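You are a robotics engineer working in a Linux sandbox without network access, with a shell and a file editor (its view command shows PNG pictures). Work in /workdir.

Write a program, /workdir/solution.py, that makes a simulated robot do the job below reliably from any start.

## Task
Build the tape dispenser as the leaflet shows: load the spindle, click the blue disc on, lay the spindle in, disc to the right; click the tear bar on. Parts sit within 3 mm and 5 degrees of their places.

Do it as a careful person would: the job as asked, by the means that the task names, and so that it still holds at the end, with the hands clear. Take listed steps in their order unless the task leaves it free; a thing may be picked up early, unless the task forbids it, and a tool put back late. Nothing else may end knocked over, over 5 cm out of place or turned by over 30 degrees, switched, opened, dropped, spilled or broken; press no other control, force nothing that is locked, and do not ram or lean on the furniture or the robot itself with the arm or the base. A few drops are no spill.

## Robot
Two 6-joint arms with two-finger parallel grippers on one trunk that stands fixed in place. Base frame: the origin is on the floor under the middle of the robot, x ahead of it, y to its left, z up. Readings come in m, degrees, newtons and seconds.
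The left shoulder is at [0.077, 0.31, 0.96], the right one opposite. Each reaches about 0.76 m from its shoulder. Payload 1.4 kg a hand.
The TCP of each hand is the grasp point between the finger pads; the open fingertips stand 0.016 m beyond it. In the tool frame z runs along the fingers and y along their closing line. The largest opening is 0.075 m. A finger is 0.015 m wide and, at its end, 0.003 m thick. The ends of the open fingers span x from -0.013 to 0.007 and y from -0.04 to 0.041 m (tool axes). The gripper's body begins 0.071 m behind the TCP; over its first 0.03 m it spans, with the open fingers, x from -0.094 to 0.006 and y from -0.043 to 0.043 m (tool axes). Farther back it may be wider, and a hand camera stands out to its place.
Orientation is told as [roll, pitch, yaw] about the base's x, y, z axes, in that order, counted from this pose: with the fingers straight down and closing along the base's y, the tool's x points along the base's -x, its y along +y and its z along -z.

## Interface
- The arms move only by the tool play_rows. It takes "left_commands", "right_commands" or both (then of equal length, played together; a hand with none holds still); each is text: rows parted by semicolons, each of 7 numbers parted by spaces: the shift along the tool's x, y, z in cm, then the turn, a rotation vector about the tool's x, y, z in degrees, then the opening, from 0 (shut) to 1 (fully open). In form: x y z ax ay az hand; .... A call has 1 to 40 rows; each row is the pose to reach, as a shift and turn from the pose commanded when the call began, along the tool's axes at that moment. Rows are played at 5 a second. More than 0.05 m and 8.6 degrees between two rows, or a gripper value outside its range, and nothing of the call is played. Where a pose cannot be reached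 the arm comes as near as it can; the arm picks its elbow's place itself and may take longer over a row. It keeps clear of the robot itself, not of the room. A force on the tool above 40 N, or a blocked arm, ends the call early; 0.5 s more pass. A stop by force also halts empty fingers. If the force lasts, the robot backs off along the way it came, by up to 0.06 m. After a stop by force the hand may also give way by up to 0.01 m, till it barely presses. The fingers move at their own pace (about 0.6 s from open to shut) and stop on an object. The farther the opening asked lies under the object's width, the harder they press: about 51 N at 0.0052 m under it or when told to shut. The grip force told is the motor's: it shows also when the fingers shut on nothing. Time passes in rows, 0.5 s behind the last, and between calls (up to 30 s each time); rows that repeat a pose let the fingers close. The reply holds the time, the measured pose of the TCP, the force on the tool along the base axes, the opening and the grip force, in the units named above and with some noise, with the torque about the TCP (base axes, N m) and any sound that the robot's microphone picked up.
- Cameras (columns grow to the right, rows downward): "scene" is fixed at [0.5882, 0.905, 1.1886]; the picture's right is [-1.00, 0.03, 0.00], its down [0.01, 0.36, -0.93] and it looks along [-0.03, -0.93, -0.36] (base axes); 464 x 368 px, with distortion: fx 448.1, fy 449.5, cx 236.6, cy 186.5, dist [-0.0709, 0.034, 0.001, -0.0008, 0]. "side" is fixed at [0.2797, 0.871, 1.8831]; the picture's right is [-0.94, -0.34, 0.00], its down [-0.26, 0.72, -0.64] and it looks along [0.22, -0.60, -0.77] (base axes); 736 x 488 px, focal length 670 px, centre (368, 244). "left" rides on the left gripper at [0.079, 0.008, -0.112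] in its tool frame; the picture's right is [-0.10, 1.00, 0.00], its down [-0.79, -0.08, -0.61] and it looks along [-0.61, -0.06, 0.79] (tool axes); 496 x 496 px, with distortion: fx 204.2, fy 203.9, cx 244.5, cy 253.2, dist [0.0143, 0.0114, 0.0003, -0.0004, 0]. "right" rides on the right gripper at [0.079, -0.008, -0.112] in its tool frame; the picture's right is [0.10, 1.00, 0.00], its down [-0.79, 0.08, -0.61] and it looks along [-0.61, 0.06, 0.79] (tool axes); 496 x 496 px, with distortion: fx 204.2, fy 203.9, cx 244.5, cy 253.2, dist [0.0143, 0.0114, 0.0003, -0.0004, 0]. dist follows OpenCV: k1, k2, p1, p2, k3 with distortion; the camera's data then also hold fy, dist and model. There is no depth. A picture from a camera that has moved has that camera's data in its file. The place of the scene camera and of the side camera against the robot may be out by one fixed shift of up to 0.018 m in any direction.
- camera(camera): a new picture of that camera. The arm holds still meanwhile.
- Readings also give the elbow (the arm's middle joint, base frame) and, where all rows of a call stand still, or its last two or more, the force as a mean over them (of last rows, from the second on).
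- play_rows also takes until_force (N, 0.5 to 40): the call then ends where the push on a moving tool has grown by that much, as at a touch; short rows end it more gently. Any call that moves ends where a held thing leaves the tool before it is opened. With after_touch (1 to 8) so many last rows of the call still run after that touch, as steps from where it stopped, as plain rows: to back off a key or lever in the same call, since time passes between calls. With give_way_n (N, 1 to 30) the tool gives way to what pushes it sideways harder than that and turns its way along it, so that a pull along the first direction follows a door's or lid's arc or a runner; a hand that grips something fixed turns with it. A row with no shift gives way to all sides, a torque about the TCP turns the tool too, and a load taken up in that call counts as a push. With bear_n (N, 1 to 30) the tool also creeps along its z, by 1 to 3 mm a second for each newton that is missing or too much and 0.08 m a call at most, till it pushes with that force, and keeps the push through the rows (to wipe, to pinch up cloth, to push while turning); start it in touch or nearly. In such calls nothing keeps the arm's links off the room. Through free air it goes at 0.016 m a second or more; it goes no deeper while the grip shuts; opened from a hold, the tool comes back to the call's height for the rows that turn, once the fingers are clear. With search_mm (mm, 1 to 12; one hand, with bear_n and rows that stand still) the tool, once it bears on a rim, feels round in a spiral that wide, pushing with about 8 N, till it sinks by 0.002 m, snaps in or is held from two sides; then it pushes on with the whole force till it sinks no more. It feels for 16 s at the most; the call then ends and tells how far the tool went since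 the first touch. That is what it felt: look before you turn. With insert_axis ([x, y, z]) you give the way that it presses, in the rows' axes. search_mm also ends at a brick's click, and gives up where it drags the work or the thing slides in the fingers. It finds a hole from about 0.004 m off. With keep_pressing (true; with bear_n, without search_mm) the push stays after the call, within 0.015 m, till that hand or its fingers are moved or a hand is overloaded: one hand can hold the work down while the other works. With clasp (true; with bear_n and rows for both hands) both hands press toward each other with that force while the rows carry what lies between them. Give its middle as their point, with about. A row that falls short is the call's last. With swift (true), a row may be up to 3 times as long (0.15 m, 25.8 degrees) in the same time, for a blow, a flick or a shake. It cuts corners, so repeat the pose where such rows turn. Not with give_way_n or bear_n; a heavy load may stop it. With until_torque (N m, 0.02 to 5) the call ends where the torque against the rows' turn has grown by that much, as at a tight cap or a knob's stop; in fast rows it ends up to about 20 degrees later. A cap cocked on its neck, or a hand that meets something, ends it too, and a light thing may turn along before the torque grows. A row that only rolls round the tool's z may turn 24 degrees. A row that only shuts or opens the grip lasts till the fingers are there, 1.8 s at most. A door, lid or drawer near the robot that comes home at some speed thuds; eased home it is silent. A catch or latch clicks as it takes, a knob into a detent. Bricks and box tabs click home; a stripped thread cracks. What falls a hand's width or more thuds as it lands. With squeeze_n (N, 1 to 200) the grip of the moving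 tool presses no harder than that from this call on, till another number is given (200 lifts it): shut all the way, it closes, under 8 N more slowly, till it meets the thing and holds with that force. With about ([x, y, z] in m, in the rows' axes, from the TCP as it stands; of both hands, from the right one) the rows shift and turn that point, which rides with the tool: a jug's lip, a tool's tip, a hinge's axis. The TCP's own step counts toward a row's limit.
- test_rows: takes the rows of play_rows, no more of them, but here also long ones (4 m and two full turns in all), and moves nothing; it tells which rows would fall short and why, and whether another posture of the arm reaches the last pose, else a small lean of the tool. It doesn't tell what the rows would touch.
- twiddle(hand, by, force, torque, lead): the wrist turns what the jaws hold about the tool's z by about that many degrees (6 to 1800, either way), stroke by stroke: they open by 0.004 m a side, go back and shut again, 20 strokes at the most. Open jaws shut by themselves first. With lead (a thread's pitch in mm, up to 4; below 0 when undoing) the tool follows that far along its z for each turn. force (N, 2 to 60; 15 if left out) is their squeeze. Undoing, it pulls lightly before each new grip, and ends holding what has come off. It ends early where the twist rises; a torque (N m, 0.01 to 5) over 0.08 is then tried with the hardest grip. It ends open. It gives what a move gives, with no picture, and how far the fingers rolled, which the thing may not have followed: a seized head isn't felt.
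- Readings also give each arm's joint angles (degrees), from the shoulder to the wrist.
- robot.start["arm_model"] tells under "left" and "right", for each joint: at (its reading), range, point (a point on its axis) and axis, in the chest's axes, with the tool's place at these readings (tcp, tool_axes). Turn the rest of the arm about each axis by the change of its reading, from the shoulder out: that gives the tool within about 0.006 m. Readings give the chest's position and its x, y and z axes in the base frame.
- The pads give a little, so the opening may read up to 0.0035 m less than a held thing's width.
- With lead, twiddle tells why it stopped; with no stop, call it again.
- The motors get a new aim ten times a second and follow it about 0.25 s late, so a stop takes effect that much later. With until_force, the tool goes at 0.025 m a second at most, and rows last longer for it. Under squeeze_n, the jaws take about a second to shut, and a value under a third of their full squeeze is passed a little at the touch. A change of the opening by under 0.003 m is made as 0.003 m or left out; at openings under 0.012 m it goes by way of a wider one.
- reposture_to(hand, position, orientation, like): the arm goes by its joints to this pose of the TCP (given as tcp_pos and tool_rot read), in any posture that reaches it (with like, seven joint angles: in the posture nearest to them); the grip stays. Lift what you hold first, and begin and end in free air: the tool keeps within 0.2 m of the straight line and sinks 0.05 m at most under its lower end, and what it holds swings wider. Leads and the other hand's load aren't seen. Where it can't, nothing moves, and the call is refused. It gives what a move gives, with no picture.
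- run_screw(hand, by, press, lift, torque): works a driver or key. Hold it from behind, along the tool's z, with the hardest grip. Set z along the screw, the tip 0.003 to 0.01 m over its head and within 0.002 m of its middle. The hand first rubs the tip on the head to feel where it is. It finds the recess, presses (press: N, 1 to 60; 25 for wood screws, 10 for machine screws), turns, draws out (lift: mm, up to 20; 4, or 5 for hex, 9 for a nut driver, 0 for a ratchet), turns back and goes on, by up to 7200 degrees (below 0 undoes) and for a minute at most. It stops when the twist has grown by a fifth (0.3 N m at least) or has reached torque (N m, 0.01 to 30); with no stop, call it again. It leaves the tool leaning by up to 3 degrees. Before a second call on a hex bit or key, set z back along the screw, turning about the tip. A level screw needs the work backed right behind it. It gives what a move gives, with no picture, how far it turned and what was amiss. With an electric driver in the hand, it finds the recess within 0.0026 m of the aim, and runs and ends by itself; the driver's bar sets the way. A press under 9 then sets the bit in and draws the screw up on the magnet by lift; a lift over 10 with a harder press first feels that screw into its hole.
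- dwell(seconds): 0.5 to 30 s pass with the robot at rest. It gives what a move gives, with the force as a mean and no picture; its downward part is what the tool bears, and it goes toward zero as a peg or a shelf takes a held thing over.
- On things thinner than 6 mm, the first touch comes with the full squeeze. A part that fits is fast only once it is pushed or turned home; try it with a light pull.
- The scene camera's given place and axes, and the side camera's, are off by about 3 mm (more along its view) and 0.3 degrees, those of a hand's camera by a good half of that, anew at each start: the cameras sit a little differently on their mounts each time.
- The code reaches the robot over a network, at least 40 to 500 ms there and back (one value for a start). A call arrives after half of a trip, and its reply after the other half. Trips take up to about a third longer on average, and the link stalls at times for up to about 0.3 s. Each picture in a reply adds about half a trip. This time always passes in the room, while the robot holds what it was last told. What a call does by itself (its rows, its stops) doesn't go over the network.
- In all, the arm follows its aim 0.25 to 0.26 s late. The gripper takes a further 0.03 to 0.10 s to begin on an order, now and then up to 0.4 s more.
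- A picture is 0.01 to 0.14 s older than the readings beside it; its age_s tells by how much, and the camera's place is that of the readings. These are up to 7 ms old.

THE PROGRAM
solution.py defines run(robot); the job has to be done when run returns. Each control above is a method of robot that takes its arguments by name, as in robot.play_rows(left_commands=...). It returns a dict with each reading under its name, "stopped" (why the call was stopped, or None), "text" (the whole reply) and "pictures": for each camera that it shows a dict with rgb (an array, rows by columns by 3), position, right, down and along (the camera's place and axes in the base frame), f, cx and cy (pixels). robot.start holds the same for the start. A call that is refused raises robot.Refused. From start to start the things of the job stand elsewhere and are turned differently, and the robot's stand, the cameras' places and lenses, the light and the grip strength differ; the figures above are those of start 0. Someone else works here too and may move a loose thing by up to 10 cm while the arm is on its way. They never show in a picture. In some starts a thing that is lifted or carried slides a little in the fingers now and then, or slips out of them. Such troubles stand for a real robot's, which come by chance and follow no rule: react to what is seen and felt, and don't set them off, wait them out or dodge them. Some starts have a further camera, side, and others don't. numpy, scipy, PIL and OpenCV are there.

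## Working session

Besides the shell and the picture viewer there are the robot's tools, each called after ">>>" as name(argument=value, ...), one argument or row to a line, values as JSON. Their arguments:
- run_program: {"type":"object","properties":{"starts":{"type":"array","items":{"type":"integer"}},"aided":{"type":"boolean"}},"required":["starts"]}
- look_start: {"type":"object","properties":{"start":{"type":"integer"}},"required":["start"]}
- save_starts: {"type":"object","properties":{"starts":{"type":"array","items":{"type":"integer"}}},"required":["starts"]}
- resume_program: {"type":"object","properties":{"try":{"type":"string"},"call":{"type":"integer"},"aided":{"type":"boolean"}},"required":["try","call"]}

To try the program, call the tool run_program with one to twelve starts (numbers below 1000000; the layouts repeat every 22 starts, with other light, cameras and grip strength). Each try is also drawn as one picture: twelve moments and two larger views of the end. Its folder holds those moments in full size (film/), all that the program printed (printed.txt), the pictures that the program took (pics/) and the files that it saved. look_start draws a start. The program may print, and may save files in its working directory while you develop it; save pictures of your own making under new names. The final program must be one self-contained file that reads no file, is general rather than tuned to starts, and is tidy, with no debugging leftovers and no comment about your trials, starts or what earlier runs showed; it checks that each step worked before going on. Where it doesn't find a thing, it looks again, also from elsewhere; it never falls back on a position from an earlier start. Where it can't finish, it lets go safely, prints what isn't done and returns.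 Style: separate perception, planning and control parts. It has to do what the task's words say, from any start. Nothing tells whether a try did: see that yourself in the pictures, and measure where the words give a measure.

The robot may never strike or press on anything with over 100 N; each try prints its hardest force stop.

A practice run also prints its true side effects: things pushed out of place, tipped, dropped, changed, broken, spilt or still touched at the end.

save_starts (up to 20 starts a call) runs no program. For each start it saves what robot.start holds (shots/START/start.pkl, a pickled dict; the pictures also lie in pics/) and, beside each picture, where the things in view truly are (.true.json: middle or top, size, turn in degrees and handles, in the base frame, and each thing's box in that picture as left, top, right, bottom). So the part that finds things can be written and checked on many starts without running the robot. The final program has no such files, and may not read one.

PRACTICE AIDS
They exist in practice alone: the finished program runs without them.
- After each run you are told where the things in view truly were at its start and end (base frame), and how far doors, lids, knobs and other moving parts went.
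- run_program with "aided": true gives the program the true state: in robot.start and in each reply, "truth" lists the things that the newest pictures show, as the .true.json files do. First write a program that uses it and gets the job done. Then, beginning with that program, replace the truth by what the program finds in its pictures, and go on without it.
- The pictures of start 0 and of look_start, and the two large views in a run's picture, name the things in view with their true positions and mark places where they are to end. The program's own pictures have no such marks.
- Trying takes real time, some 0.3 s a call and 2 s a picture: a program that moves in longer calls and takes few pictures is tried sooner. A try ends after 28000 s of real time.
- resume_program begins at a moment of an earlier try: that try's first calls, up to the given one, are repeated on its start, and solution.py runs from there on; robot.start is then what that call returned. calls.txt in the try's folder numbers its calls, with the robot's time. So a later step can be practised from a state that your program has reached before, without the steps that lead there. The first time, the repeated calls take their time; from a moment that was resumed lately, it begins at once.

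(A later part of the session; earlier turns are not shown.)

```bash
cd /workdir; cat src/e_finder.py
```

```text
class Guesser:
    """Suggests poses on the table for one kind of thing from the colours in a picture."""

    def __init__(self, view, table, kind, fixture, others):
        self.view, self.table, self.kind, self.fixture = view, table, kind, fixture
        own = view.colours[..., kind.colours].max(-1)
        ground = view.colours[..., [CLOTH] if fixture else [CLOTH, WOOD, GREEN]].max(-1)
        # 1 for the kind's colour, -1 for what it would lie on, a little under 0 for other known things
        self.evidence = np.where(view.render(others) | view.beyond, -0.01, own - ground).astype("f4")

    def spots(self, count):
        """Where the kind's colour gathers in a patch of about its size."""
        view, kind, radius = self.view, self.kind, self.kind.shape.radius
        spots, spokes = table_grid(radius / 6), turn(Z, np.arange(0, 360, 22.5))[:, :3, 0]

        def share(mask, *radii):
            ring = np.concatenate([spokes * radius * r for r in radii]) + apply(kind.rests[0], kind.shape.middle)
            pixels = view.project(apply(self.table, spots[:, None] + ring))
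            return (view.lookup(cv2.GaussianBlur(mask.astype("f4"), (0, 0), 1.5), pixels) * view.shows(pixels)).mean(1)

        score = share(self.evidence > 0.3, 0.15, 0.35, 0.5, 0.65) * share(self.evidence < 0, 1.1, 1.3, 1.6) ** 4
        for _ in range(count):
            if score.max() > 0.01:
                yield (best := spots[score.argmax()])
                score[np.linalg.norm(spots - best, axis=1) < 1.2 * radius] = 0

    def match(self, T):
        """Slides the silhouette of the kind at pose T over the evidence. Gives the best score and its pose."""
        view, table, shape = self.view, self.table, self.kind.shape
        outline = view.project(apply(table @ T, self.kind.outline))
        low, high = np.maximum(outline.min(0), -100), np.minimum(outline.max(0), view.size + 100)
        if (high - low).min() < 3:
            return 0, T
        step = np.sqrt(np.prod(high - low)) / 32
        gap = int(2 / step)
        border, slide = gap + 3, 24
        counts = ((high - low) / step).astype(int) + 2 * (border + slide) + 2
        grid = np.stack(np.meshgrid(*map(np.arange, counts)), -1) * step + low - (border + slide) * step
        inner = grid[slide:-slide, slide:-slide]
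        covered = view.cast([(shape, table @ T)], view.rays(inner.reshape(-1, 2)))[2] >= 0
        covered = covered.reshape(inner.shape[:2]).astype("f4")
        surround = np.subtract(*(cv2.dilate(covered, np.ones((2 * width + 1,) * 2)) for width in (border, gap)))
        patch = cv2.remap(self.evidence, grid.astype("f4"), None, cv2.INTER_LINEAR)
        scores = cv2.matchTemplate(patch, covered, cv2.TM_CCORR) / (covered.sum() + 1)
        scores -= 0.8 * cv2.matchTemplate(np.maximum(patch + 0.3, 0), surround, cv2.TM_CCORR) / (surround.sum() + 1)
        offset = (np.array(np.unravel_index(scores.argmax(), scores.shape))[::-1] - slide) * step
        middle, eye = apply(T, shape.middle[None]), inverse(table)[:3, 3]
        ray = view.rays(view.project(apply(table, middle)) + offset)[0] @ table[:3, :3]
        return scores.max(), pose(p=eye + ray * (middle[0, 2] - eye[2]) / min(ray[2], -0.05) - middle[0]) @ T

    def poses(self, spot):
        """The resting poses near a spot whose silhouettes fit best."""
        kind, rated, best = self.kind, [], []
        for rest in kind.rests:
            span = 360 / len(kind.symmetry) if abs(rest[2, 2]) > 0.99 else 360
            turns = pose(p=spot + (not self.fixture) * BOARD_TOP * MM * Z) @ turn(Z, np.arange(0, span, 15)) @ rest
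            rough = sorted(map(self.match, turns), key=lambda item: -item[0])
            rated += [self.match(T) for _, T in rough[:12 if self.fixture else 4]]
        rated.sort(key=lambda item: -item[0])
        for score, T in rated:
            inside = all(low < x < high for x, (low, high) in zip(T[:2, 3], WORK_AREA))
            if inside and score > max(0.1, 0.6 * rated[0][0]) and not any(self.alike(T, other) for other in best):
                best.append(T)
        return best[:4]

    def alike(self, a, b):
        gap = twist_of(inverse(a) @ b @ self.kind.symmetry)
        near = np.linalg.norm(gap[:, :3], axis=1) < max(0.02, self.kind.shape.radius / 3)
        return (near & (np.linalg.norm(gap[:, 3:], axis=1) < 25 * DEG)).any()


class Look:
    """Brings the scene up to date with one picture: follows known things and finds missing or moved ones."""

    ENOUGH_POINTS, DOUBTFUL, ABSENT, MOVED_BY = 20, 0.33, 0.15, 0.14

    def __init__(self, scene, picture, side):
        scene.read_arm(side, camera_pose(picture) @ inverse(scene.mounts[side]))
        self.scene, self.view = scene, View(picture, side, scene)
        self.fit, self.seen, self.missed = Fit(scene, self.view), set(), set()
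        self.fingers = scene.opening[side] > FULL_OPENING - MM

    def update(self, wanted, options=None):
        """Afterwards, seen and missed hold the things that were and weren't where the scene has them.

        options: a thing that has just been let go, the poses on its parent that it may have, and their deviation.
        """
        scene, fit = self.scene, self.fit
        if options:
            self.align([name for name in scene.known() if name not in scene.riders(options[0])])
            self.choose(*options)
        start = fit.save()
        self.align(scene.known())
        doubtful = [name for name in scene.known() if (name in wanted or not scene.built_in(name)) and self.doubted(name)]
        if doubtful:
            fit.restore(start)
            self.align([name for name in scene.known() if name not in doubtful])
        for name in sorted(doubtful, key=lambda name: len(scene.ancestors(name))):
            if self.doubted(name) and not self.follow(name) and not self.trace(name, name in wanted):
                self.missed.add(name)
        for name in KINDS:
            if name in wanted and name not in scene.found:
                self.relocate(name)
        if "tear bar" in set(wanted) & scene.found - self.missed and scene.nodes["tear bar"].parent == "table":
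            self.find_blade()
        fit.drop(self.missed)
        fit.run([name for name in scene.known() if name not in self.missed], 2, self.fingers)
        fit.commit()
        self.map_cloth()
        counts = {name: len(edges.points) for name, edges in fit.matched.items()}
        self.seen = {name for name in scene.known() if name not in self.missed
                     and sum(counts.get(rider, 0) for rider in scene.riders(name)) >= self.ENOUGH_POINTS}
        return self

    def map_cloth(self):
        view, points = self.view, apply(self.scene.relative("table", self.view.camera), self.scene.cells)
        pixels = view.project(points)
        in_sight = (points[:, 2] > 0.05) & view.shows(pixels, 4) & ~view.lookup(view.hidden, pixels)
        self.scene.bare |= in_sight & (view.lookup(view.colours, pixels)[:, CLOTH] > 0.5)

    def align(self, names):
        def vague(name):
            T = self.scene.relative(name, self.view.camera)
            blur = np.sqrt(np.trace(self.scene.uncertainty(name, self.view.camera)[:3, :3])) / np.linalg.norm(T[:3, 3])
            return blur > 0.025 and self.view.shows(self.view.project(T[:3, 3]))

        self.fit.run(names, 0 if any(map(vague, names)) else 1, self.fingers)

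    def doubted(self, name):
        support = self.fit.support(self.scene.riders(name))
        return len(support) >= self.ENOUGH_POINTS and support.mean() < self.DOUBTFUL

    def sure(self, name):
        """Grey and black things need more proof than coloured ones, since much else looks like them."""
        support = self.fit.support(self.scene.riders(name))
        needed = 0.5 if name in FIXTURES or KINDS[name].colours[0] in (BLACK, GREY, CREAM) else 0.38
        return len(support) >= self.ENOUGH_POINTS and support.sum() > needed * (len(support) + 5)

    def merit(self, name):
        return np.sum(self.fit.support(self.scene.riders(name), creases=True) - 0.3)

    def slack(self, name, T, shift_mm, turn_degrees):
        """How far a thing at pose T may be off. The boards and the base stay flat on the table."""
        if name not in FIXTURES:
            return spread(shift_mm, turn_degrees)
        return np.kron(np.eye(2), np.abs(T[:3, :3].T)) @ spread((shift_mm, shift_mm, 0.2), (0.05, 0.05, turn_degrees))

    def follow(self, name):
        """Tries whether the thing has only shifted a little."""
        scene, fit, before = self.scene, self.fit, self.fit.save()
        for stage, size in ((1, 5), (0, 15)):
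            if scene.nodes[name].parent in SIDES:
                scene.slide(name, size / 2, size)
            else:
                scene.loosen(name, self.slack(name, scene.pose(name), size, size))
            fit.run(scene.riders(name), stage)
            if self.sure(name):
                return True
            fit.restore(before)
        return False

    def trace(self, name, wanted):
        """Looks for a thing that isn't where it was: swung in the fingers, or put elsewhere."""
        scene, fit, before = self.scene, self.fit, self.fit.save()
        parent = scene.nodes[name].parent
        if parent in SIDES:
            self.choose(name, turn(Y, np.arange(-60, 61, 15)) @ scene.nodes[name].local, spread(4, 5))
            if not (found := self.sure(name)):
                fit.restore(before)
            return found
        if wanted:
            return self.relocate(name)
        gone = parent == "table" and name not in FIXTURES and fit.support(scene.riders(name)).mean() < self.ABSENT
        return gone and self.relocate(name, scene.pose(name)[:2, 3])

    def choose(self, name, poses, deviation):
        scene, fit, rated = self.scene, self.fit, []
        before = fit.save()
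        for T in poses:
            fit.restore(before)
            fit.put(name, scene.nodes[name].parent, T, deviation)
            fit.run(scene.riders(name))
            rated.append((self.merit(name), fit.save()))
        fit.restore(max(rated, key=lambda item: item[0])[1])

    def relocate(self, name, near=None):
        """Tries the thing wherever the colours suggest, or only near a spot, and keeps the best sure pose."""
        scene, fit, before, fixture = self.scene, self.fit, self.fit.save(), name in FIXTURES
        group = [name] + scene.riders(name)
        others = [body for other, body in fit.bodies().items() if other not in group and (fixture or other not in FIXTURES)]
        guesser = Guesser(self.view, scene.relative("table", self.view.camera), KINDS[name], fixture, others)
        fit.drop(group)
        fresh, best = fit.save(), (0, before)
        for spot in guesser.spots(2 if fixture else 4):
            for T in guesser.poses(spot) if near is None or np.linalg.norm(spot[:2] - near) < self.MOVED_BY else ():
                fit.restore(fresh)
                fit.put(name, "table", T, self.slack(name, T, 20, 6))
                if name == "plate board":
                    self.fill_holder()
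                fit.run(scene.riders(name), 0 if fixture else 1)
                if self.sure(name) and not self.taken(name) and (merit := self.merit(name)) > best[0]:
                    best = merit, fit.save()
        fit.restore(best[1])
        return best[1] is not before

    def taken(self, name):
        """Whether the thing would stand in the air, or in the place of another."""
        scene, T = self.scene, self.scene.relative(name, "table")
        middle = apply(T, KINDS[name].shape.middle)
        rivals = [other for other in scene.known() if (other in FIXTURES) == (name in FIXTURES) and other not in scene.riders(name)]
        gaps = [np.linalg.norm(apply(scene.relative(other, "table"), KINDS[other].shape.middle) - middle) for other in rivals]
        return abs(apply(T, KINDS[name].outline)[:, 2].min() - 0.012) > 0.035 or min(gaps, default=1) < 0.008

    def fill_holder(self):
        for name, side in zip(PLATES, (1, -1)):
            if name not in self.scene.found:
                self.fit.put(name, "plate board", shift(HOLDER_X * MM, side * HOLDER_Y * MM, BOARD_TOP * MM), spread(0.5, 1))

    def glint(self):
        """How much brighter the tear bar is where its blade should be. A hidden blade counts a little."""
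        bodies = self.fit.bodies()
        corners = self.view.project(apply(bodies["tear bar"][1], KINDS["tear bar"].outline))
        grid = np.stack(np.meshgrid(*np.linspace(corners.min(0), corners.max(0), 60).T), -1).reshape(-1, 2)
        _, colours, owners = self.view.cast(list(bodies.values()), self.view.rays(grid))
        own = (owners == list(bodies).index("tear bar")) & self.view.shows(grid)
        light = np.log(self.view.lookup(self.view.rgb, grid).min(1).clip(0) + 6)
        blade, body = light[own & (colours == STEEL)], light[own & (colours == BLACK)]
        return blade.mean() - np.percentile(body, 70) if len(blade) > 0.03 * len(body) > 0 else 0.15

    def find_blade(self):
        """The bar's outline is nearly the same on each long side, so the blade has to tell how it lies."""
        scene, fit, name = self.scene, self.fit, "tear bar"
        if len(fit.support([name])) < self.ENOUGH_POINTS or self.glint() > 0.25:
            return
        start, centre = fit.save(), shift(z=BAR_TOP / 2 * MM)
        best, now = (self.glint() + 0.06, start), scene.nodes[name].local @ centre
        level = pose(frame(now[:3, 1], Z, (1, 2)), now[:3, 3])
        for T in level @ turn(Y, [0, 90, -90]) @ inverse(centre):
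            fit.restore(start)
            fit.put(name, "table", T, spread(4, (6, 2.5, 6)))
            fit.run([name])
            if self.sure(name) and (glint := self.glint()) > best[0]:
                best = glint, fit.save()
        fit.restore(best[1])
```

```bash
cd /workdir; cat src/f_planning.py
```

```text
# ======================================================================================
# Planning
# ======================================================================================

Grip = namedtuple("Grip", "tool width opening cost")
Hold = namedtuple("Hold", "cost side grip")
# A long, narrow fit is entered by one of its ends, leaning, that far inside the seat's end and at first that deep.
Entry = namedtuple("Entry", "ends lean inset bite")
# A thing enters its seat from above by depth, aimed within some distance. It is safely in below the height
# "enough", and the fingers can take it down to "short".
Seat = namedtuple("Seat", "parent local depth within enough short entry middle", defaults=[0, None, np.zeros(3)])

STAND_OFF, LIFT, HOVER = 0.055, 0.05, 0.025
PLATFORM_FRONT, PLATFORM_TOP = 140, 925
NO_HOLD = Hold(np.inf, None, None)


def grips(anchor, closing, approach, reach, width, gap, pitches=range(-60, 61, 10), cost=0.0):
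    """Grips on a point of a thing (mm), pitched about the closing line. The fingers end that far beyond the point."""
    family = []
    for way, pitch in product((1, -1), pitches):
        along = FINGER_TIP - (reach - 7 * abs(np.sin(pitch * DEG))) / np.cos(pitch * DEG)
        tool = pose(frame(approach, way * closing, (2, 1)), np.array(anchor) * MM) @ turn(Y, pitch) @ shift(-MM, 0, -along * MM)
        family.append(Grip(tool, width * MM, min((width + 2 * gap) * MM, FULL_OPENING), cost + (pitch / 35) ** 2))
    return family


def pivots(anchor, closing, approach, reach, width, gap, pitches, cost):
    """Grips that swing about a point, with the fingertips that far past it."""
    upright = grips(anchor, closing, approach, reach, width, gap, [0], cost)
    pivot = shift(MM, 0, (FINGER_TIP - reach) * MM)
    return [grip._replace(tool=grip.tool @ pivot @ turn(Y, pitch) @ inverse(pivot)) for grip in upright for pitch in pitches]


ROLL_GRIPS = grips((43.2, 0, 6), X, -Z, 6, 10.5, 9)
PLATE_GRIPS = (grips((0, 0, 58), Y, -Z, 14, 8, 9) + grips((13, 0, 78), Y, -Z, 14, 8, 9, range(-55, 56, 10), cost=1)
               + grips((0, 0, 30), X, -Y, 3, 56, 8, range(-60, 61, 10), cost=5))
GRIPS = {
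    "first plate": PLATE_GRIPS,
    "second plate": PLATE_GRIPS,
    "spindle": grips((0, 0, 127), Y, -Z, 10, PIN, 16),
    "red roll": ROLL_GRIPS,
    "yellow roll": ROLL_GRIPS,
    "spacer": grips((42, 0, 3), X, -Z, 4.5, 8, 9),
    "disc": grips((0, 0, 10), Y, -Z, 5, 42, 9),
    "tear bar": grips((0, 0, 9), X, -Z, 6.5, 18, 10) + pivots((0, 0, 9), Y, -Z, 2, 70, 3, range(-120, 121, 10), 4),
    "reel": (grips((0, 0, 133), Y, -Z, 8, PIN, 16, (-60, -50, -40, -30, 30, 40, 50, 60))
             + grips((36, 0, 69.8), Z, -X, 9, 68.5, 4, (-20, 0, 20), cost=6)),
}

RINGS = ("red roll", "spacer", "yellow roll")
# Where shut fingertips press a thing down that hangs above its place, in mm.
TAP_POINTS = {"red roll": (45, 0, 12), "spacer": (43.5, 0, 5), "yellow roll": (45, 0, 12), "tear bar": (0, 0, BAR_TOP)}
TAP_POINTS |= dict.fromkeys(PLATES, (15, 0, PLATE_TOP))
# The ways in which a thing can be put down safely, unless that is upright.
STEADY = {"spindle": turn(X, [95]), "tear bar": turn(Y, [0, 90])} | dict.fromkeys(PLATES, turn(X, [0, 90]))


def ring_seat(foot, height, gripped):
    depth = DRUM_TOP - foot
    return Seat("spindle", shift(z=(foot + height / 2) * MM), depth * MM, 1.2 * MM, 0, (depth - height + gripped + 1) * MM)


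def slot_seat(y):
    return Seat("base", shift(SLOT_X * MM, y * MM, SLOT_FLOOR * MM), (BASE_TOP - SLOT_FLOOR) * MM, 0.7 * MM, 10 * MM, 2 * MM,
                Entry(np.outer((28 * MM, -28 * MM), X), 10, 5 * MM, 6 * MM))


REEL_MIDDLE = (KEY_FOOT + BOSS_TOP) / 2 * MM * Z
SEATS = {
    "socket": Seat("roll board", shift(*np.multiply(SOCKET, MM), (SOCKET_TOP - KEY_DEPTH - KEY_FOOT) * MM),
                   (KEY_DEPTH + KEY_FOOT) * MM, 0.8 * MM, (KEY_DEPTH + 6) * MM),
    "left slot": slot_seat(SLOT_Y),
    "right slot": slot_seat(-SLOT_Y),
    "red roll": ring_seat(FLANGE_TOP, 24, 12),
    "spacer": ring_seat(FLANGE_TOP + 24, 10, 6.5),
    "yellow roll": ring_seat(FLANGE_TOP + 34, 24, 12),
    "boss": Seat("spindle", shift(z=DRUM_TOP * MM), (SPINDLE_TOP - DRUM_TOP) * MM, MM, 6 * MM, 3 * MM),
    "notches": Seat("base", shift(SLOT_X * MM, 0, (SLOT_FLOOR + NOTCH_FLOOR + PIN / 2) * MM) @ turn(X, 90) @ pose(p=-REEL_MIDDLE),
                    35 * MM, 1.2 * MM, 13 * MM, 0, Entry(np.outer(-44 * MM, Y), 5, 2 * MM, 8 * MM), REEL_MIDDLE),
    "ridge": Seat("base", shift(POST_X * MM, 0, POST_TOP * MM), (RIDGE_TOP - POST_TOP) * MM, 0.7 * MM, 4 * MM, 1.5 * MM,
                  Entry(np.outer((29 * MM, -29 * MM), Y), 10, -4 * MM, 5 * MM)),
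}


def misfit(scene, name, seat):
    """How far the thing is off its seat, along the parent's axes; by how many degrees; and the seat's nearest pose."""
    kind, T = KINDS[name], scene.relative(name, seat.parent)
    goals = seat.local @ kind.symmetry
    turns = twist_of(inverse(goals) @ T)[:, 3:]
    k = np.linalg.norm(turns, axis=1).argmin()
    return apply(T, seat.middle) - apply(goals[k], seat.middle), np.linalg.norm(turns[k, :2 if kind.round else 3]) / DEG, goals[k]


def entered(scene, name, seat):
    offset, degrees, _ = misfit(scene, name, seat)
    return np.linalg.norm(offset[:2]) < 8 * MM and -6 * MM < offset[2] < seat.depth + 3 * MM and degrees < 25


def seated(scene, name, seat):
    """The spindle may stand on its key above the socket's floor."""
    offset, degrees, _ = misfit(scene, name, seat)
    height = seat.enough if seat is SEATS["socket"] else 2.5 * MM
    return np.linalg.norm(offset[:2]) < 3 * MM and abs(offset[2]) < height and degrees < 4.5


def approach(tools, rise=LIFT):
    """For each tool pose, the poses on the way there along the fingers, and on the way up."""
    return np.stack([tools @ shift(z=-back) for back in (0, 0.01, 0.025, STAND_OFF)] + [shift(z=rise) @ tools], -3)


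class Planner:
    """Chooses grips and paths that the arms can reach and that keep clear of the things and the room."""

    # The robot's platform and the other arm, where it is parked.
    ROBOT = {side: Shape().box(0, 0, 2 * PLATFORM_FRONT, 1000, 0, PLATFORM_TOP, GREY)
             .box(150, -SIGN[side] * 480, 330, 240, 1000, 1400, GREY) for side in SIDES}
    EASY, DETOUR = 9, 4  # a cost that needs no second thought, and the cost of putting a thing down on the way

    def __init__(self, scene):
        self.scene = scene

    def gaps(self, side, angles, opening, load=(), ignore=()):
        """For each obstacle, the least room left to the arm and to what it carries at any of these joint angles."""
        scene = self.scene
        spheres = [hand_spheres(opening)]
        spheres += [np.insert(apply(scene.relative(name, side), KINDS[name].outline[::2]), 3, MM, 1) for name in load]
        spheres = np.concatenate(spheres)
        joints = scene.kinematics[side].chain(angles)[1]
        forearm = joints[:, 3:4] + np.linspace(0, 0.6, 4)[:, None] * (joints[:, 2:3] - joints[:, 3:4])
        points = np.concatenate([apply(scene.hand_at(side, angles), spheres[:, :3]), forearm], 1).reshape(-1, 3)
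        radii = np.tile(np.r_[spheres[:, 3], [0.045] * 4], len(angles))
        height = points[:, 2] - scene.pose("table")[2, 3]
        back = max((apply(scene.pose(name), KINDS[name].outline)[:, 0].max() for name in scene.known()), default=0.55)
        gaps = {"table": (height - radii).min(), "leaflet": (back + 0.025 + 0.27 * height - points[:, 0] - radii).min()}
        bodies = {name: (KINDS[name].shape, scene.pose(name)) for name in scene.known() if name not in (*load, *ignore)}
        for name, (shape, T) in (bodies | {"robot": (self.ROBOT[side], pose())}).items():
            local = apply(inverse(T), points)
            near = np.maximum(shape.low - local, local - shape.high).max(-1) - radii < 0.03
            gaps[name] = (shape.distance(local[near]) - radii[near]).min(initial=0.03)
        return gaps

    def postures(self, side, ways):
        """For each way of the tool, its joint angles and how awkward they are; infinite out of reach."""
        angles, bulk = self.scene.angles_for(side, ways), hand_spheres(0)[-8:]
        margin = self.scene.kinematics[side].margin(angles).min(-1)
        x, _, z = np.moveaxis(apply(ways, bulk[:, :3]), -1, 0)
        room = np.minimum(z - TABLE_HEIGHT, np.maximum(x - PLATFORM_FRONT * MM, z - PLATFORM_TOP * MM)) - bulk[:, 3]
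        wrist = np.mean((angles[..., 4] / DEG / 50) ** 2 + (angles[..., 5] / DEG / 110) ** 2, -1)
        strains = (np.maximum(22 - margin, 0) / 10) ** 2 + (np.maximum(11 - margin, 0) / 2.5) ** 2 + wrist
        return angles, np.where((margin > 2) & (room.min((-1, -2)) > 0), strains, np.inf)

    def stance(self, side, ways, opening, work, ignore=(), costs=0):
        """The cost and the number of the best of these ways of the tool.

        The fingers may come close to the work; from all else the arm had better keep a distance.
        """
        angles, strains = self.postures(side, ways)
        strains, best = strains + costs, (np.inf, 0)
        for k in np.argsort(strains):
            if strains[k] >= best[0]:
                break
            gaps = self.gaps(side, angles[k], opening, ignore=ignore)
            crowding = sum(max(1 - gap / (0.004 if name in work else 0.015), 0) ** 2 for name, gap in gaps.items())
            if min(gaps.values()) > 0:
                best = min(best, (strains[k] + 3 * crowding, k))
        return best

    def placing(self, name, hold, seat):
        """The best way into the seat with this hold: its cost, the thing's pose there, and the end that leads."""
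        goals, grip, parent, costs = seat.local @ KINDS[name].symmetry, hold.grip, self.scene.pose(seat.parent), 0
        ends = seat.entry.ends if seat.entry else np.zeros((1, 3))
        goals, ends = np.repeat(goals, len(ends), 0), np.tile(ends, (len(goals), 1))
        ways = approach(shift(z=seat.short) @ parent @ goals @ grip.tool, seat.depth - seat.short + HOVER)
        if seat.entry:
            points, outward = apply(goals, seat.middle) + ends, unit(ends)
            leaning = turn(np.cross(Z, outward), seat.entry.lean) @ pose(p=-points) @ goals @ grip.tool
            mouth = [pose(p=points + seat.depth * Z + k * seat.entry.inset * outward) @ leaning for k in (-1, 1)]
            ways = np.concatenate([ways, parent @ np.stack(mouth, 1)], 1)
            costs = len(seat.entry.ends[1:]) * (1 - np.sum(outward * (goals @ grip.tool)[:, :3, 0], 1))  # best toward the camera
        cost, k = self.stance(hold.side, ways, min(grip.width + 0.008, FULL_OPENING), [seat.parent], self.scene.riders(name), costs)
        return cost, goals[k], ends[k]

    def pickings(self, name, family):
        """The best hold for each arm and each grip that can take the thing where it is."""
        holds = []
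        for grip, side in product(family, SIDES):
            tools = KINDS[name].symmetry @ grip.tool
            cost, k = self.stance(side, approach(self.scene.pose(name) @ tools), grip.opening, self.scene.riders(name) + ["table"])
            holds.append(Hold(grip.cost + cost, side, grip._replace(tool=tools[k])))
        return [hold for hold in holds if hold.cost < np.inf]

    def placings(self, name, family, seat):
        """Each hold, with what it costs to bring the thing into the seat with it."""
        holds = [Hold(grip.cost, side, grip) for grip, side in product(family, SIDES)]
        return [hold._replace(cost=hold.cost + self.placing(name, hold, seat)[0]) for hold in holds]

    def cheapest(self, name, holds, seat):
        """The hold that brings the thing into the seat at the least cost in all."""
        best = NO_HOLD
        for hold in sorted(holds, key=lambda hold: hold.cost):
            if hold.cost < best.cost and (cost := hold.cost + self.placing(name, hold, seat)[0]) < best.cost:
                best = hold._replace(cost=cost)
        return best

    def resting_places(self, name):
        """Seats on bare parts of the table in which the thing lies steadily."""
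        scene, spots = self.scene, table_grid(0.03)
        outline = np.concatenate([apply(scene.relative(rider, name), KINDS[rider].outline) for rider in scene.riders(name)])
        rests = STEADY.get(name, pose()[None]) @ pose(p=-KINDS[name].shape.middle)
        rests = shift(z=-apply(rests, outline)[..., 2].min(-1)) @ rests
        room = np.linalg.norm(apply(rests, outline)[..., :2], axis=-1).max() + 0.012
        spots = spots[(KDTree(scene.cells[~scene.bare]).query(spots)[0] > room) & (np.abs(spots[:, :2]) < 0.47).all(1)]
        for other in set(scene.known()) - set(scene.riders(name)):
            shape, local = KINDS[other].shape, apply(scene.relative("table", other), spots)
            spots = spots[np.linalg.norm(local - np.clip(local, shape.low, shape.high), axis=1) > room]
        spots = spots[::1 + len(spots) // 50]
        poses = pose(p=spots)[:, None, None] @ turn(Z, np.arange(0, 360, 30))[:, None] @ rests
        return [Seat("table", T, HOVER, 3 * MM, 6 * MM) for T in poses.reshape(-1, 4, 4)]

    def stopover(self, name, firsts, lasts=(), spare=()):
        """Where best to put the thing down with one of the first holds, so that it can go on to one of the last.

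        Gives the first hold, with the cost of it all, and the place. The way on may have one more stopover.
        """
        places, best = self.resting_places(name) + list(spare), (NO_HOLD, None)
        if not places:
            return best
        poses = np.array([self.scene.pose(place.parent) @ place.local for place in places])
        poses = poses[:, None] @ KINDS[name].symmetry[::3 if KINDS[name].round else 1]

        def strains(holds):
            return np.array([self.postures(hold.side, approach(poses @ hold.grip.tool))[1].min(1) for hold in holds])

        def least(table, holds):
            return (table + np.array([[hold.cost] for hold in holds])).min(0)

        bounds = least(strains(firsts), firsts)
        if lasts:
            table = strains(lasts)
            longer = (table + least(table, lasts)).min(1) + self.DETOUR
            lasts = [hold._replace(cost=min(hold.cost, hold.grip.cost + cost)) for hold, cost in zip(lasts, longer)]
            bounds += least(table, lasts)
        for k in np.argsort(bounds)[:40]:
            if bounds[k] < best[0].cost:
                hold = self.cheapest(name, firsts, places[k])
                cost = hold.cost + self.DETOUR + (self.cheapest(name, lasts, places[k]).cost if lasts else 0)
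                if cost < best[0].cost:
                    best = hold._replace(cost=cost), places[k]
        return best

    def transfer(self, name, family, seat, holds, spare=()):
        """The best of these holds, and where to take the thing with it: into its seat, or to a stopover first."""
        plans = [(self.cheapest(name, holds, seat), seat)]
        if holds and plans[0][0].cost > self.EASY:
            plans.append(self.stopover(name, holds, self.placings(name, family, seat), spare))
        return min(plans, key=lambda plan: plan[0].cost)

    def walled_in(self, name, seat, other, other_seat):
        """Whether the thing's seat is hard to get at once the other thing is in place."""
        before = self.scene.save()
        self.scene.put(other, other_seat.parent, other_seat.local, 0)
        cost = min(hold.cost for hold in self.placings(name, GRIPS[name], seat))
        self.scene.restore(before)
        return cost > self.EASY

    def tapping(self, name, point):
        """The best hold for pressing a point of the thing down with the lowest corner of the shut fingertips."""
        leans, ways, rolls = (grid.ravel() for grid in np.meshgrid((0, 12, 24, 32, 40, 48), range(0, 360, 30), range(0, 360, 30)))
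        tools = turn(Z, ways) @ turn(Y, leans) @ turn(Z, rolls) @ pose(DOWN)
        corner = np.clip(-6 * tools[:, 2, :2], -1, 1) * (7, 3) + (1, 0)
        tools = pose(p=point) @ tools @ shift(*-corner.T * MM, -FINGER_TIP * MM)
        riders, holds = self.scene.riders(name), []
        for side in SIDES:
            cost, k = self.stance(side, approach(tools), 0, [self.scene.nodes[name].parent], riders, (leans / 30) ** 2)
            holds.append(Hold(cost, side, Grip(inverse(self.scene.pose(name)) @ tools[k], 0, 0, 0)))
        return min(holds, key=lambda hold: hold.cost)

    def raised(self, side, angles, level):
        """The posture with the tool at that height or above, drawn in toward the shoulder where reach demands."""
        kinematics = self.scene.kinematics[side]
        T = kinematics.forward(angles)
        if T[2, 3] >= level:
            return angles
        inward = unit((kinematics.root - T[:3, 3]) * (1, 1, 0))
        options = kinematics.solve(pose(p=(level - T[2, 3]) * Z + np.outer(np.arange(0, 0.15, 0.01), inward)) @ T)
        return options[np.minimum(kinematics.margin(options), 3).argmax()]

    def route(self, side, start, goal, opening, load=()):
        """Joint angles to pass through: up as far as needed, across, and down."""
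        kinematics, best = self.scene.kinematics[side], (-np.inf, np.array([start, goal]))
        ends = self.gaps(side, np.array([start, goal]), opening, load)
        for level in np.arange(0.78, 1.12, 0.03):
            corners = np.array([start, self.raised(side, start, level), self.raised(side, goal, level), goal])
            path = np.concatenate([np.linspace(a, b, 2 + int(np.abs(b - a).max() / DEG / 3)) for a, b in zip(corners, corners[1:])])
            if kinematics.margin(corners[1:3]).min() >= min(0, kinematics.margin(corners[::3]).min()):
                gaps = self.gaps(side, path, opening, load)
                shortfall = min(gap - min(ends[name] - 2 * MM, 0.02) for name, gap in gaps.items())
                if shortfall > best[0]:
                    best = shortfall, corners
                if shortfall >= 0:
                    break
        return best[1]
```

```bash
cd /workdir; cat src/g_arm.py src/h_hands.py
```

```text
# ======================================================================================
# Control
# ======================================================================================

class Setback(Exception):
    """A step didn't go as planned; the job takes stock and tries again."""


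class Arm:
    """Moves one arm by its joints, allowing for their friction and their softness."""

    STIFFNESS = np.array([250, 320, 400, 15, 17, 15])  # N m per radian
    # How far each joint rests behind its command after turning backward, and forward. Refined while working.
    LAG = np.array([[-0.25, -0.35, 0.0, -0.5, -0.6, -0.6], [0.25, 0.1, 0.55, 0.55, 0.6, 0.8]]) * DEG
    ROW_SHIFT, ROW_TURN, ROWS_PER_CALL = 0.04, 6 * DEG, 26
    PUSHES, HARDEST = (10, 18, 25, 31, 37, 43, 49, 55), 35

    def __init__(self, robot, scene, side):
        self.robot, self.scene, self.side, self.kinematics = robot, scene, side, scene.kinematics[side]
        self.take(robot.start)
        self.command, self.command_known = self.angles, False
        self.opening, self.lag, self.preload, self.clicks = FULL_OPENING, self.LAG.copy(), np.zeros(6), 0
        self.hold = NO_HOLD

    @property
    def pose(self):
        return self.scene.pose(self.side)

    def take(self, reply):
        self.reading = read_pose(reply, self.side)
        self.angles = self.scene.read_arm(self.side, self.reading)
        self.force = np.array(reply.get(self.side + "_mean force", reply[self.side + "_contact_force"]))
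        self.width = self.scene.opening[self.side] = reply[self.side + "_opening"]
        self.scene.flex(self.side, max(self.force[2] - 1.5, 0))

    def listen(self, reply):
        self.clicks += any(sound in str(reply.get("heard")) for sound in ("snap", "click"))

    def synchronise(self):
        """Rows count from the commanded pose, which a stop leaves unknown. This sets it anew, in free air."""
        if not self.command_known:
            position, command = self.reading[:3, 3], self.kinematics.solve(self.reading)
            orientation = Rotation.from_matrix(self.reading[:3, :3] @ DOWN).as_euler("xyz", degrees=True)
            try:
                self.take(self.robot.reposture_to(hand=self.side, position=position.tolist(), orientation=orientation.tolist()))
            except self.robot.Refused:
                return
            self.command, self.command_known = command, True

    def play(self, commands, **options):
        for first in range(0, len(commands), self.ROWS_PER_CALL):
            part = np.array(commands[first:first + self.ROWS_PER_CALL])
            twists = twist_of(inverse(self.kinematics.forward(self.command)) @ self.kinematics.forward(part))
            rows = np.c_[twists[:, :3] * 100, twists[:, 3:] / DEG, np.full(len(part), self.opening / FULL_OPENING)]
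            text = ";".join(" ".join(f"{value:.4f}" for value in row) for row in rows)
            reply = self.robot.play_rows(**{self.side + "_commands": text}, **options)
            self.take(reply)
            self.command = part[-1]
            self.listen(reply)
            if reply["stopped"]:
                self.command, self.command_known, self.preload = self.angles, False, np.zeros(6)
                raise Setback(f"the {self.side} arm stopped: {reply['stopped']}")
        return reply

    def timed(self, corners, pace):
        """One set of joint angles per row along the corners, starting and ending gently."""
        fine = np.concatenate([np.linspace(a, b, 20, endpoint=False) for a, b in zip(corners, corners[1:])] + [corners[-1:]])
        poses = self.kinematics.forward(fine)
        steps = twist_of(inverse(poses[:-1]) @ poses[1:])
        shifts, turns = np.linalg.norm(steps[:, :3], axis=1), np.linalg.norm(steps[:, 3:], axis=1)
        way = np.r_[0, np.cumsum(np.maximum(shifts / self.ROW_SHIFT, turns / self.ROW_TURN) + 1e-9)]
        time = np.linspace(0, 1, 3 + int(1.5 * way[-1] / pace))
        return np.stack([np.interp(way[-1] * time**2 * (3 - 2 * time), way, joint) for joint in fine.T], 1)

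    def move(self, corners, pace=1.0, push=None):
        """Goes through these joint angles, and ends pushing with that force (base axes) if one is given."""
        path, preload = self.timed(np.array([self.angles, *corners]), pace), np.zeros(6)
        if push is not None:
            preload = push @ self.kinematics.jacobian(path[-1], self.kinematics.forward(path[-1])[:3, 3])[:3] / self.STIFFNESS
        rows = max(len(path), 2 + int(np.abs(preload - self.preload).max() / (1.5 * DEG)))
        path = np.stack([np.interp(np.linspace(0, len(path) - 1, rows), np.arange(len(path)), joint) for joint in path.T], 1)
        offset, commands = self.command - self.angles - self.preload, []
        for before, angles, extra in zip(path, path[1:], np.linspace(self.preload, preload, rows)[1:]):
            offset = np.clip(offset + 8 * (angles - before), *self.lag)
            commands.append(angles + offset + extra)
        self.preload = preload
        self.play(commands + commands[-1:] * 2)
        return np.isclose(offset, self.lag)

    def glide(self, corners, pace=1.0):
        """A move through free air; where it ends tells more about the joints' lag."""
        in_use = self.move(corners, pace)
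        error = np.clip(corners[-1] - self.angles, -DEG, DEG)
        self.lag = np.clip(self.lag + (0.25 + 0.35 * in_use) * error * in_use.any(0), -3 * DEG, 3 * DEG)
        self.lag.sort(0)

    def line(self, tool):
        """Joint angles along the straight way to a pose."""
        start = self.scene.hand_at(self.side, self.angles)
        angles = self.scene.angles_for(self.side, start @ pose_of(np.linspace(0, twist_of(inverse(start) @ tool), 5)[1:]))
        if self.kinematics.margin(angles).min() < min(-5, self.kinematics.margin(self.angles)):
            raise Setback(f"out of the {self.side} arm's reach")
        return angles

    def miss(self, tool):
        """How far the hand is from a pose, in base axes: its shift and its turn."""
        return (twist_of(inverse(self.pose) @ tool).reshape(2, 3) @ self.pose[:3, :3].T).ravel()

    def settle(self, tool, within=(1.5 * MM, 2.5 * MM), tries=4, pace=0.4):
        """Goes straight to a pose and corrects till it is met, sideways and in height."""
        for _ in range(tries):
            self.glide(self.line(tool), pace)
            miss = self.miss(tool)
            if np.linalg.norm(miss[:2]) < within[0] and abs(miss[2]) < within[1] and np.linalg.norm(miss[3:]) < DEG:
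                break

    def relax(self):
        self.move([self.angles], push=np.zeros(3))

    def press(self, tool):
        """Pushes down at this pose, harder and harder till something clicks."""
        clicks, angles = self.clicks, self.line(tool)[-1:]
        for force in self.PUSHES:
            if self.clicks == clicks and self.force[2] < self.HARDEST:
                self.move(angles, 0.1, push=-force * Z)

    def grip(self, opening):
        self.opening = opening
        self.play([self.command] * 5)


class Fitting:
    """Works a held thing into its seat by sight and touch. Offsets count from its place, along the parent's axes."""

    STEP, CLOSE, TOUCH, TRIES = 6 * MM, 1.5 * MM, 3.5, 10

    def __init__(self, hands, arm, name, seat, goal, end):
        self.hands, self.arm, self.scene = hands, arm, arm.scene
        self.name, self.seat, self.goal, self.end = name, seat, goal, end
        # The point of the thing that leads, how far it is kept aside, and how the thing leans about it.
        self.point, self.aside, self.lean = apply(goal, seat.middle), np.zeros(3), pose()
        self.tight = np.array([X, Y])

    def tool(self, height):
        local = pose(p=self.point + self.aside + height * Z) @ self.lean @ pose(p=-self.point) @ self.goal
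        return self.scene.pose(self.seat.parent) @ local @ self.scene.relative(self.arm.side, self.name)

    def offset(self):
        return apply(self.scene.relative(self.name, self.seat.parent) @ inverse(self.goal), self.point) - self.point

    def height(self):
        return self.offset()[2]

    def look(self):
        self.hands.confirm(self.arm, self.seat.parent)

    def go(self, height, pace=0.1):
        self.arm.move(self.arm.line(self.tool(height)), pace)

    def aim(self, height):
        """Holds the thing at that height and corrects till it is seen to be in line."""
        for _ in range(3):
            self.arm.settle(self.tool(height), (self.seat.within, 2.5 * MM), tries=2)
            self.look()
            if np.linalg.norm(self.tight @ (self.offset() - self.aside)) < max(self.seat.within, MM):
                break

    def descend(self, bottom):
        """Lowers the thing step by step till it is there or held up."""
        while (before := self.height()) > bottom + self.CLOSE:
            self.go(max(bottom - self.CLOSE, before - self.STEP))
            if self.arm.force[2] > self.TOUCH or not bottom + self.CLOSE < self.height() < before - self.CLOSE:
                self.look()
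                if self.height() > max(before - self.CLOSE, bottom + self.CLOSE):
                    return False
        return True

    def sink(self, bottom):
        """Each time the thing is held up, lifts it off and tries again a little farther from the first aim."""
        aside, height = self.aside, self.seat.depth
        for k in range(self.TRIES):
            bias = np.array([np.cos(2.4 * k), np.sin(2.4 * k), 0]) * np.sqrt(max(k - 1, 0)) * self.seat.within
            self.aside = aside + bias @ self.tight.T @ self.tight
            self.aim(height + 3.5 * MM)
            if self.descend(bottom):
                return
            height = self.height()
            self.go(height + 3 * MM)
        raise Setback(f"the {self.name} doesn't go in")

    def dip(self, entry):
        """Leans the thing so that one end leads."""
        self.point, self.aside, self.tight = self.point + self.end, -entry.inset * unit(self.end), np.cross(Z, unit(self.end))[None]
        self.lean = turn(self.tight[0], entry.lean)

    def straighten(self, entry, bottom):
        """With the leading end in, slides it against the seat's end and rights the thing there."""
        height, lean, outward = self.height(), twist_of(self.lean), np.cross(self.tight[0], Z)
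        self.aside = entry.inset * outward + self.offset() @ self.tight.T @ self.tight
        for share in (0, 0.5, 1):
            self.lean = pose_of((1 - share) * lean)
            self.go(height - share * np.clip(height - bottom, 0, 5 * MM), pace=0.15)
        self.point, self.aside, self.tight = apply(self.goal, self.seat.middle), np.zeros(3), np.array([X, Y])
        self.look()

    def insert(self):
        """Takes the thing as far down as the fingers can go, which depends on how deep it sits in them."""
        seat, tools = self.seat, self.goal @ np.array([self.arm.hold.grip.tool, self.scene.relative(self.arm.side, self.name)])
        bottom = seat.short + (seat.parent == "spindle") * (tools[0, 2, 3] - tools[1, 2, 3])
        enough = max(seat.enough, bottom)
        if seat.entry:
            self.dip(seat.entry)
            self.sink(seat.depth - seat.entry.bite)
            self.straighten(seat.entry, bottom)
        else:
            self.sink(enough)
        if not self.descend(bottom) and self.height() > enough + self.CLOSE:
            raise Setback(f"the {self.name} sticks on its way in")


class Hands:
    """The skills of both arms: looking, picking up, carrying, letting go and pressing down."""

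    # Places of the left hand, as x, y, z, pitch and inward yaw; the right hand's are mirrored.
    PARK = (0.24, 0.45, 1.05, -20, 25)
    LOOKOUTS = ((0.26, 0.22, 1.07, -25, 0), (0.40, 0.12, 1.02, -12, 10), (0.42, 0.30, 1.01, -10, -10), (0.25, 0.26, 1.0, 0, 0))

    def __init__(self, robot):
        self.robot, self.scene = robot, Scene(robot.start)
        self.planner = Planner(self.scene)
        self.arms = {side: Arm(robot, self.scene, side) for side in SIDES}
        self.missed = set()

    def held(self, arm):
        """What is in the fingers, then all that rides on it."""
        return sorted(self.scene.riders(arm.side), key=lambda name: len(self.scene.ancestors(name)))

    def hold(self, arm):
        """How the arm holds its load: as planned, unless the thing has slid far."""
        tool, grip = self.scene.relative(arm.side, self.held(arm)[0]), arm.hold.grip
        if differ(grip.tool, tool, 6 * MM, 10):
            arm.hold = Hold(0, arm.side, grip._replace(tool=tool))
        return arm.hold._replace(cost=0)

    def look(self, arm, *wanted, options=None):
        reply, load = self.robot.camera(camera=arm.side), self.held(arm)[:1]
        arm.listen(reply)
        for name in load:
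            self.scene.recall(name, arm.side)
        look = Look(self.scene, reply["pictures"][arm.side], arm.side).update(wanted, options)
        for name in load:
            self.scene.note_slip(name, arm.side)
        self.missed = (self.missed - look.seen) | (look.missed & set(wanted))
        return look

    def confirm(self, arm, name):
        """Looks whether the thing is still about where the plan has it."""
        before = self.scene.relative(name, "table")
        look = self.look(arm, *KINDS.keys() & {name})
        if name in look.missed:
            raise Setback(f"the {name} isn't where it was")
        if differ(before, self.scene.relative(name, "table"), 0.015, 15):
            raise Setback(f"the {name} has moved")

    def travel(self, arm, goal):
        """Takes the arm to these joint angles, round all that is in the way."""
        arm.synchronise()
        arm.glide(self.planner.route(arm.side, arm.angles, goal, arm.width, self.held(arm))[1:])

    def station(self, arm, place):
        x, y, z, pitch, yaw = place
        goal = arm.kinematics.solve(tool_pose((x, SIGN[arm.side] * y, z), (0, pitch, -SIGN[arm.side] * yaw)))
        if np.abs(goal - arm.angles).max() > 3 * DEG:
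            self.travel(arm, goal)

    def use(self, side):
        """Parks the other arm and gives this one."""
        self.station(self.arms[SIDES[side == "left"]], self.PARK)
        return self.arms[side]

    def survey(self, wanted, views=1):
        """Looks from one place after another, from that many at least, till all these things have been seen."""
        missing = set(wanted)
        for count, (place, side) in enumerate(product(self.LOOKOUTS, SIDES), 1):
            arm = self.use(side)
            if not self.held(arm):
                arm.opening = FULL_OPENING
            self.station(arm, place)
            missing -= self.look(arm, *wanted).seen
            missing |= self.missed & set(wanted)
            if not missing and count >= views:
                return
        self.scene.found -= missing & self.missed
        raise Setback("can't see the " + ", ".join(sorted(missing)))

    def pick(self, name, hold):
        scene, grip, arm = self.scene, hold.grip, self.use(hold.side)
        arm.opening = FULL_OPENING
        self.travel(arm, scene.angles_for(arm.side, scene.pose(name) @ grip.tool @ shift(z=-STAND_OFF)))
        self.confirm(arm, name)
        arm.opening, near = grip.opening, shift(z=-0.022)
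        arm.settle(scene.pose(name) @ grip.tool @ near, tries=1, pace=0.25)
        self.confirm(arm, name)
        arm.settle(scene.pose(name) @ grip.tool @ near, (MM, 3 * MM), tries=1 + 2 * (grip.opening - grip.width < 0.01))
        arm.settle(scene.pose(name) @ grip.tool, tries=3, pace=0.25)
        arm.grip(0)
        if not -3.5 * MM < arm.width - grip.width < 2.5 * MM:
            raise Setback(f"the fingers didn't close on the {name}")
        scene.grasp(name, arm.side, grip.tool)
        arm.hold = hold
        self.look(arm)
        arm.move(arm.line(shift(z=LIFT) @ arm.pose), pace=0.3)
        self.look(arm)
        return arm

    def hover(self, arm, seat):
        """Brings the held thing over its seat."""
        name = self.held(arm)[0]
        cost, goal, end = self.planner.placing(name, self.hold(arm), seat)
        if cost == np.inf:
            raise Setback(f"the {name} can't be put there as it is held")
        fitting = Fitting(self, arm, name, seat, goal, end)
        self.travel(arm, self.scene.angles_for(arm.side, fitting.tool(seat.depth + HOVER)))
        fitting.look()
        return fitting

    def release(self, fitting):
        scene, arm, name = self.scene, fitting.arm, fitting.name
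        arm.relax()
        height = fitting.height()
        scene.attach(name, fitting.seat.parent)
        arm.grip(min(arm.width + 0.012, FULL_OPENING))
        arm.move(arm.line(arm.pose @ shift(z=-STAND_OFF)), pace=0.3)
        self.inspect(arm, name, fitting.seat, fitting.goal, height)

    def inspect(self, arm, name, seat, goal, height):
        """Looks how far the thing has gone down from that height; a ring may also hang askew on the drum."""
        scene = self.scene
        poses = shift(z=np.arange(0, max(height, 0) + 4 * MM, 6 * MM)) @ goal
        if name in RINGS:
            askew = turn(turn(Z, [0, 90, 180, 270])[:, :3, 0], 14 if name == "spacer" else 5)
            poses = np.r_[poses, (poses[2::2, None] @ askew).reshape(-1, 4, 4)]
        look = self.look(arm, name, options=(name, poses, spread((0.7, 0.7, 3), (3, 3, 1))))
        if name in look.missed or not entered(scene, name, seat):
            scene.attach(name, "table")
        elif scene.built_in(name) and seated(scene, name, seat):
            scene.put(name, seat.parent, goal, spread(0.5, 0.5 if seat.parent == "spindle" else 1))

    def tap(self, name, seat, click):
        """Presses the highest side of a thing down into its seat with the shut fingertips."""
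        scene, point = self.scene, np.multiply(TAP_POINTS[name], MM)
        offset, _, goal = misfit(scene, name, seat)
        points, homes = (apply(scene.pose(seat.parent) @ T @ KINDS[name].symmetry, point)
                         for T in (scene.relative(name, seat.parent), goal))
        top = points[points[:, 2].argmax()]
        home = homes[np.linalg.norm(homes - top + offset[2] * Z, axis=1).argmin()]
        hold, drop = self.planner.tapping(name, home), max(top[2] - home[2], 0)
        if hold.side is None or hold.cost == np.inf:
            raise Setback(f"no arm can get at the {name}")
        arm, tool = self.use(hold.side), scene.relative(name, seat.parent) @ hold.grip.tool

        def above(height):
            return shift(z=height) @ scene.pose(seat.parent) @ tool

        arm.opening = 0
        self.travel(arm, scene.angles_for(arm.side, above(drop + HOVER)))
        self.confirm(arm, seat.parent)
        arm.settle(above(drop + 6 * MM), (MM, 2.5 * MM))
        for height in np.linspace(drop, -MM, 2 + int(drop / Fitting.STEP)):
            if arm.force[2] < 18:
                arm.move(arm.line(above(height)), 0.15)
        if click:
            arm.press(above(-MM))
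        arm.move(arm.line(above(drop + HOVER)), 0.3)
        self.inspect(arm, name, seat, goal, offset[2])

    def recover(self):
        """After a setback: sees what is still in the fingers and takes the hands out of the work."""
        for arm in self.arms.values():
            for name in self.held(arm)[:1]:
                arm.grip(0)
                if arm.width < 2 * MM:
                    self.scene.attach(name, "table")
                    self.scene.found.discard(name)
            if arm.pose[2, 3] < TABLE_HEIGHT + 0.19 and self.held(arm):
                arm.move([self.planner.raised(arm.side, arm.angles, arm.reading[2, 3] + LIFT)], pace=0.3)
            elif arm.pose[2, 3] < TABLE_HEIGHT + 0.19:
                arm.grip(min(max(arm.opening, arm.width + 0.012), FULL_OPENING))
                arm.move(arm.line(arm.pose @ shift(z=-STAND_OFF)), pace=0.3)
```

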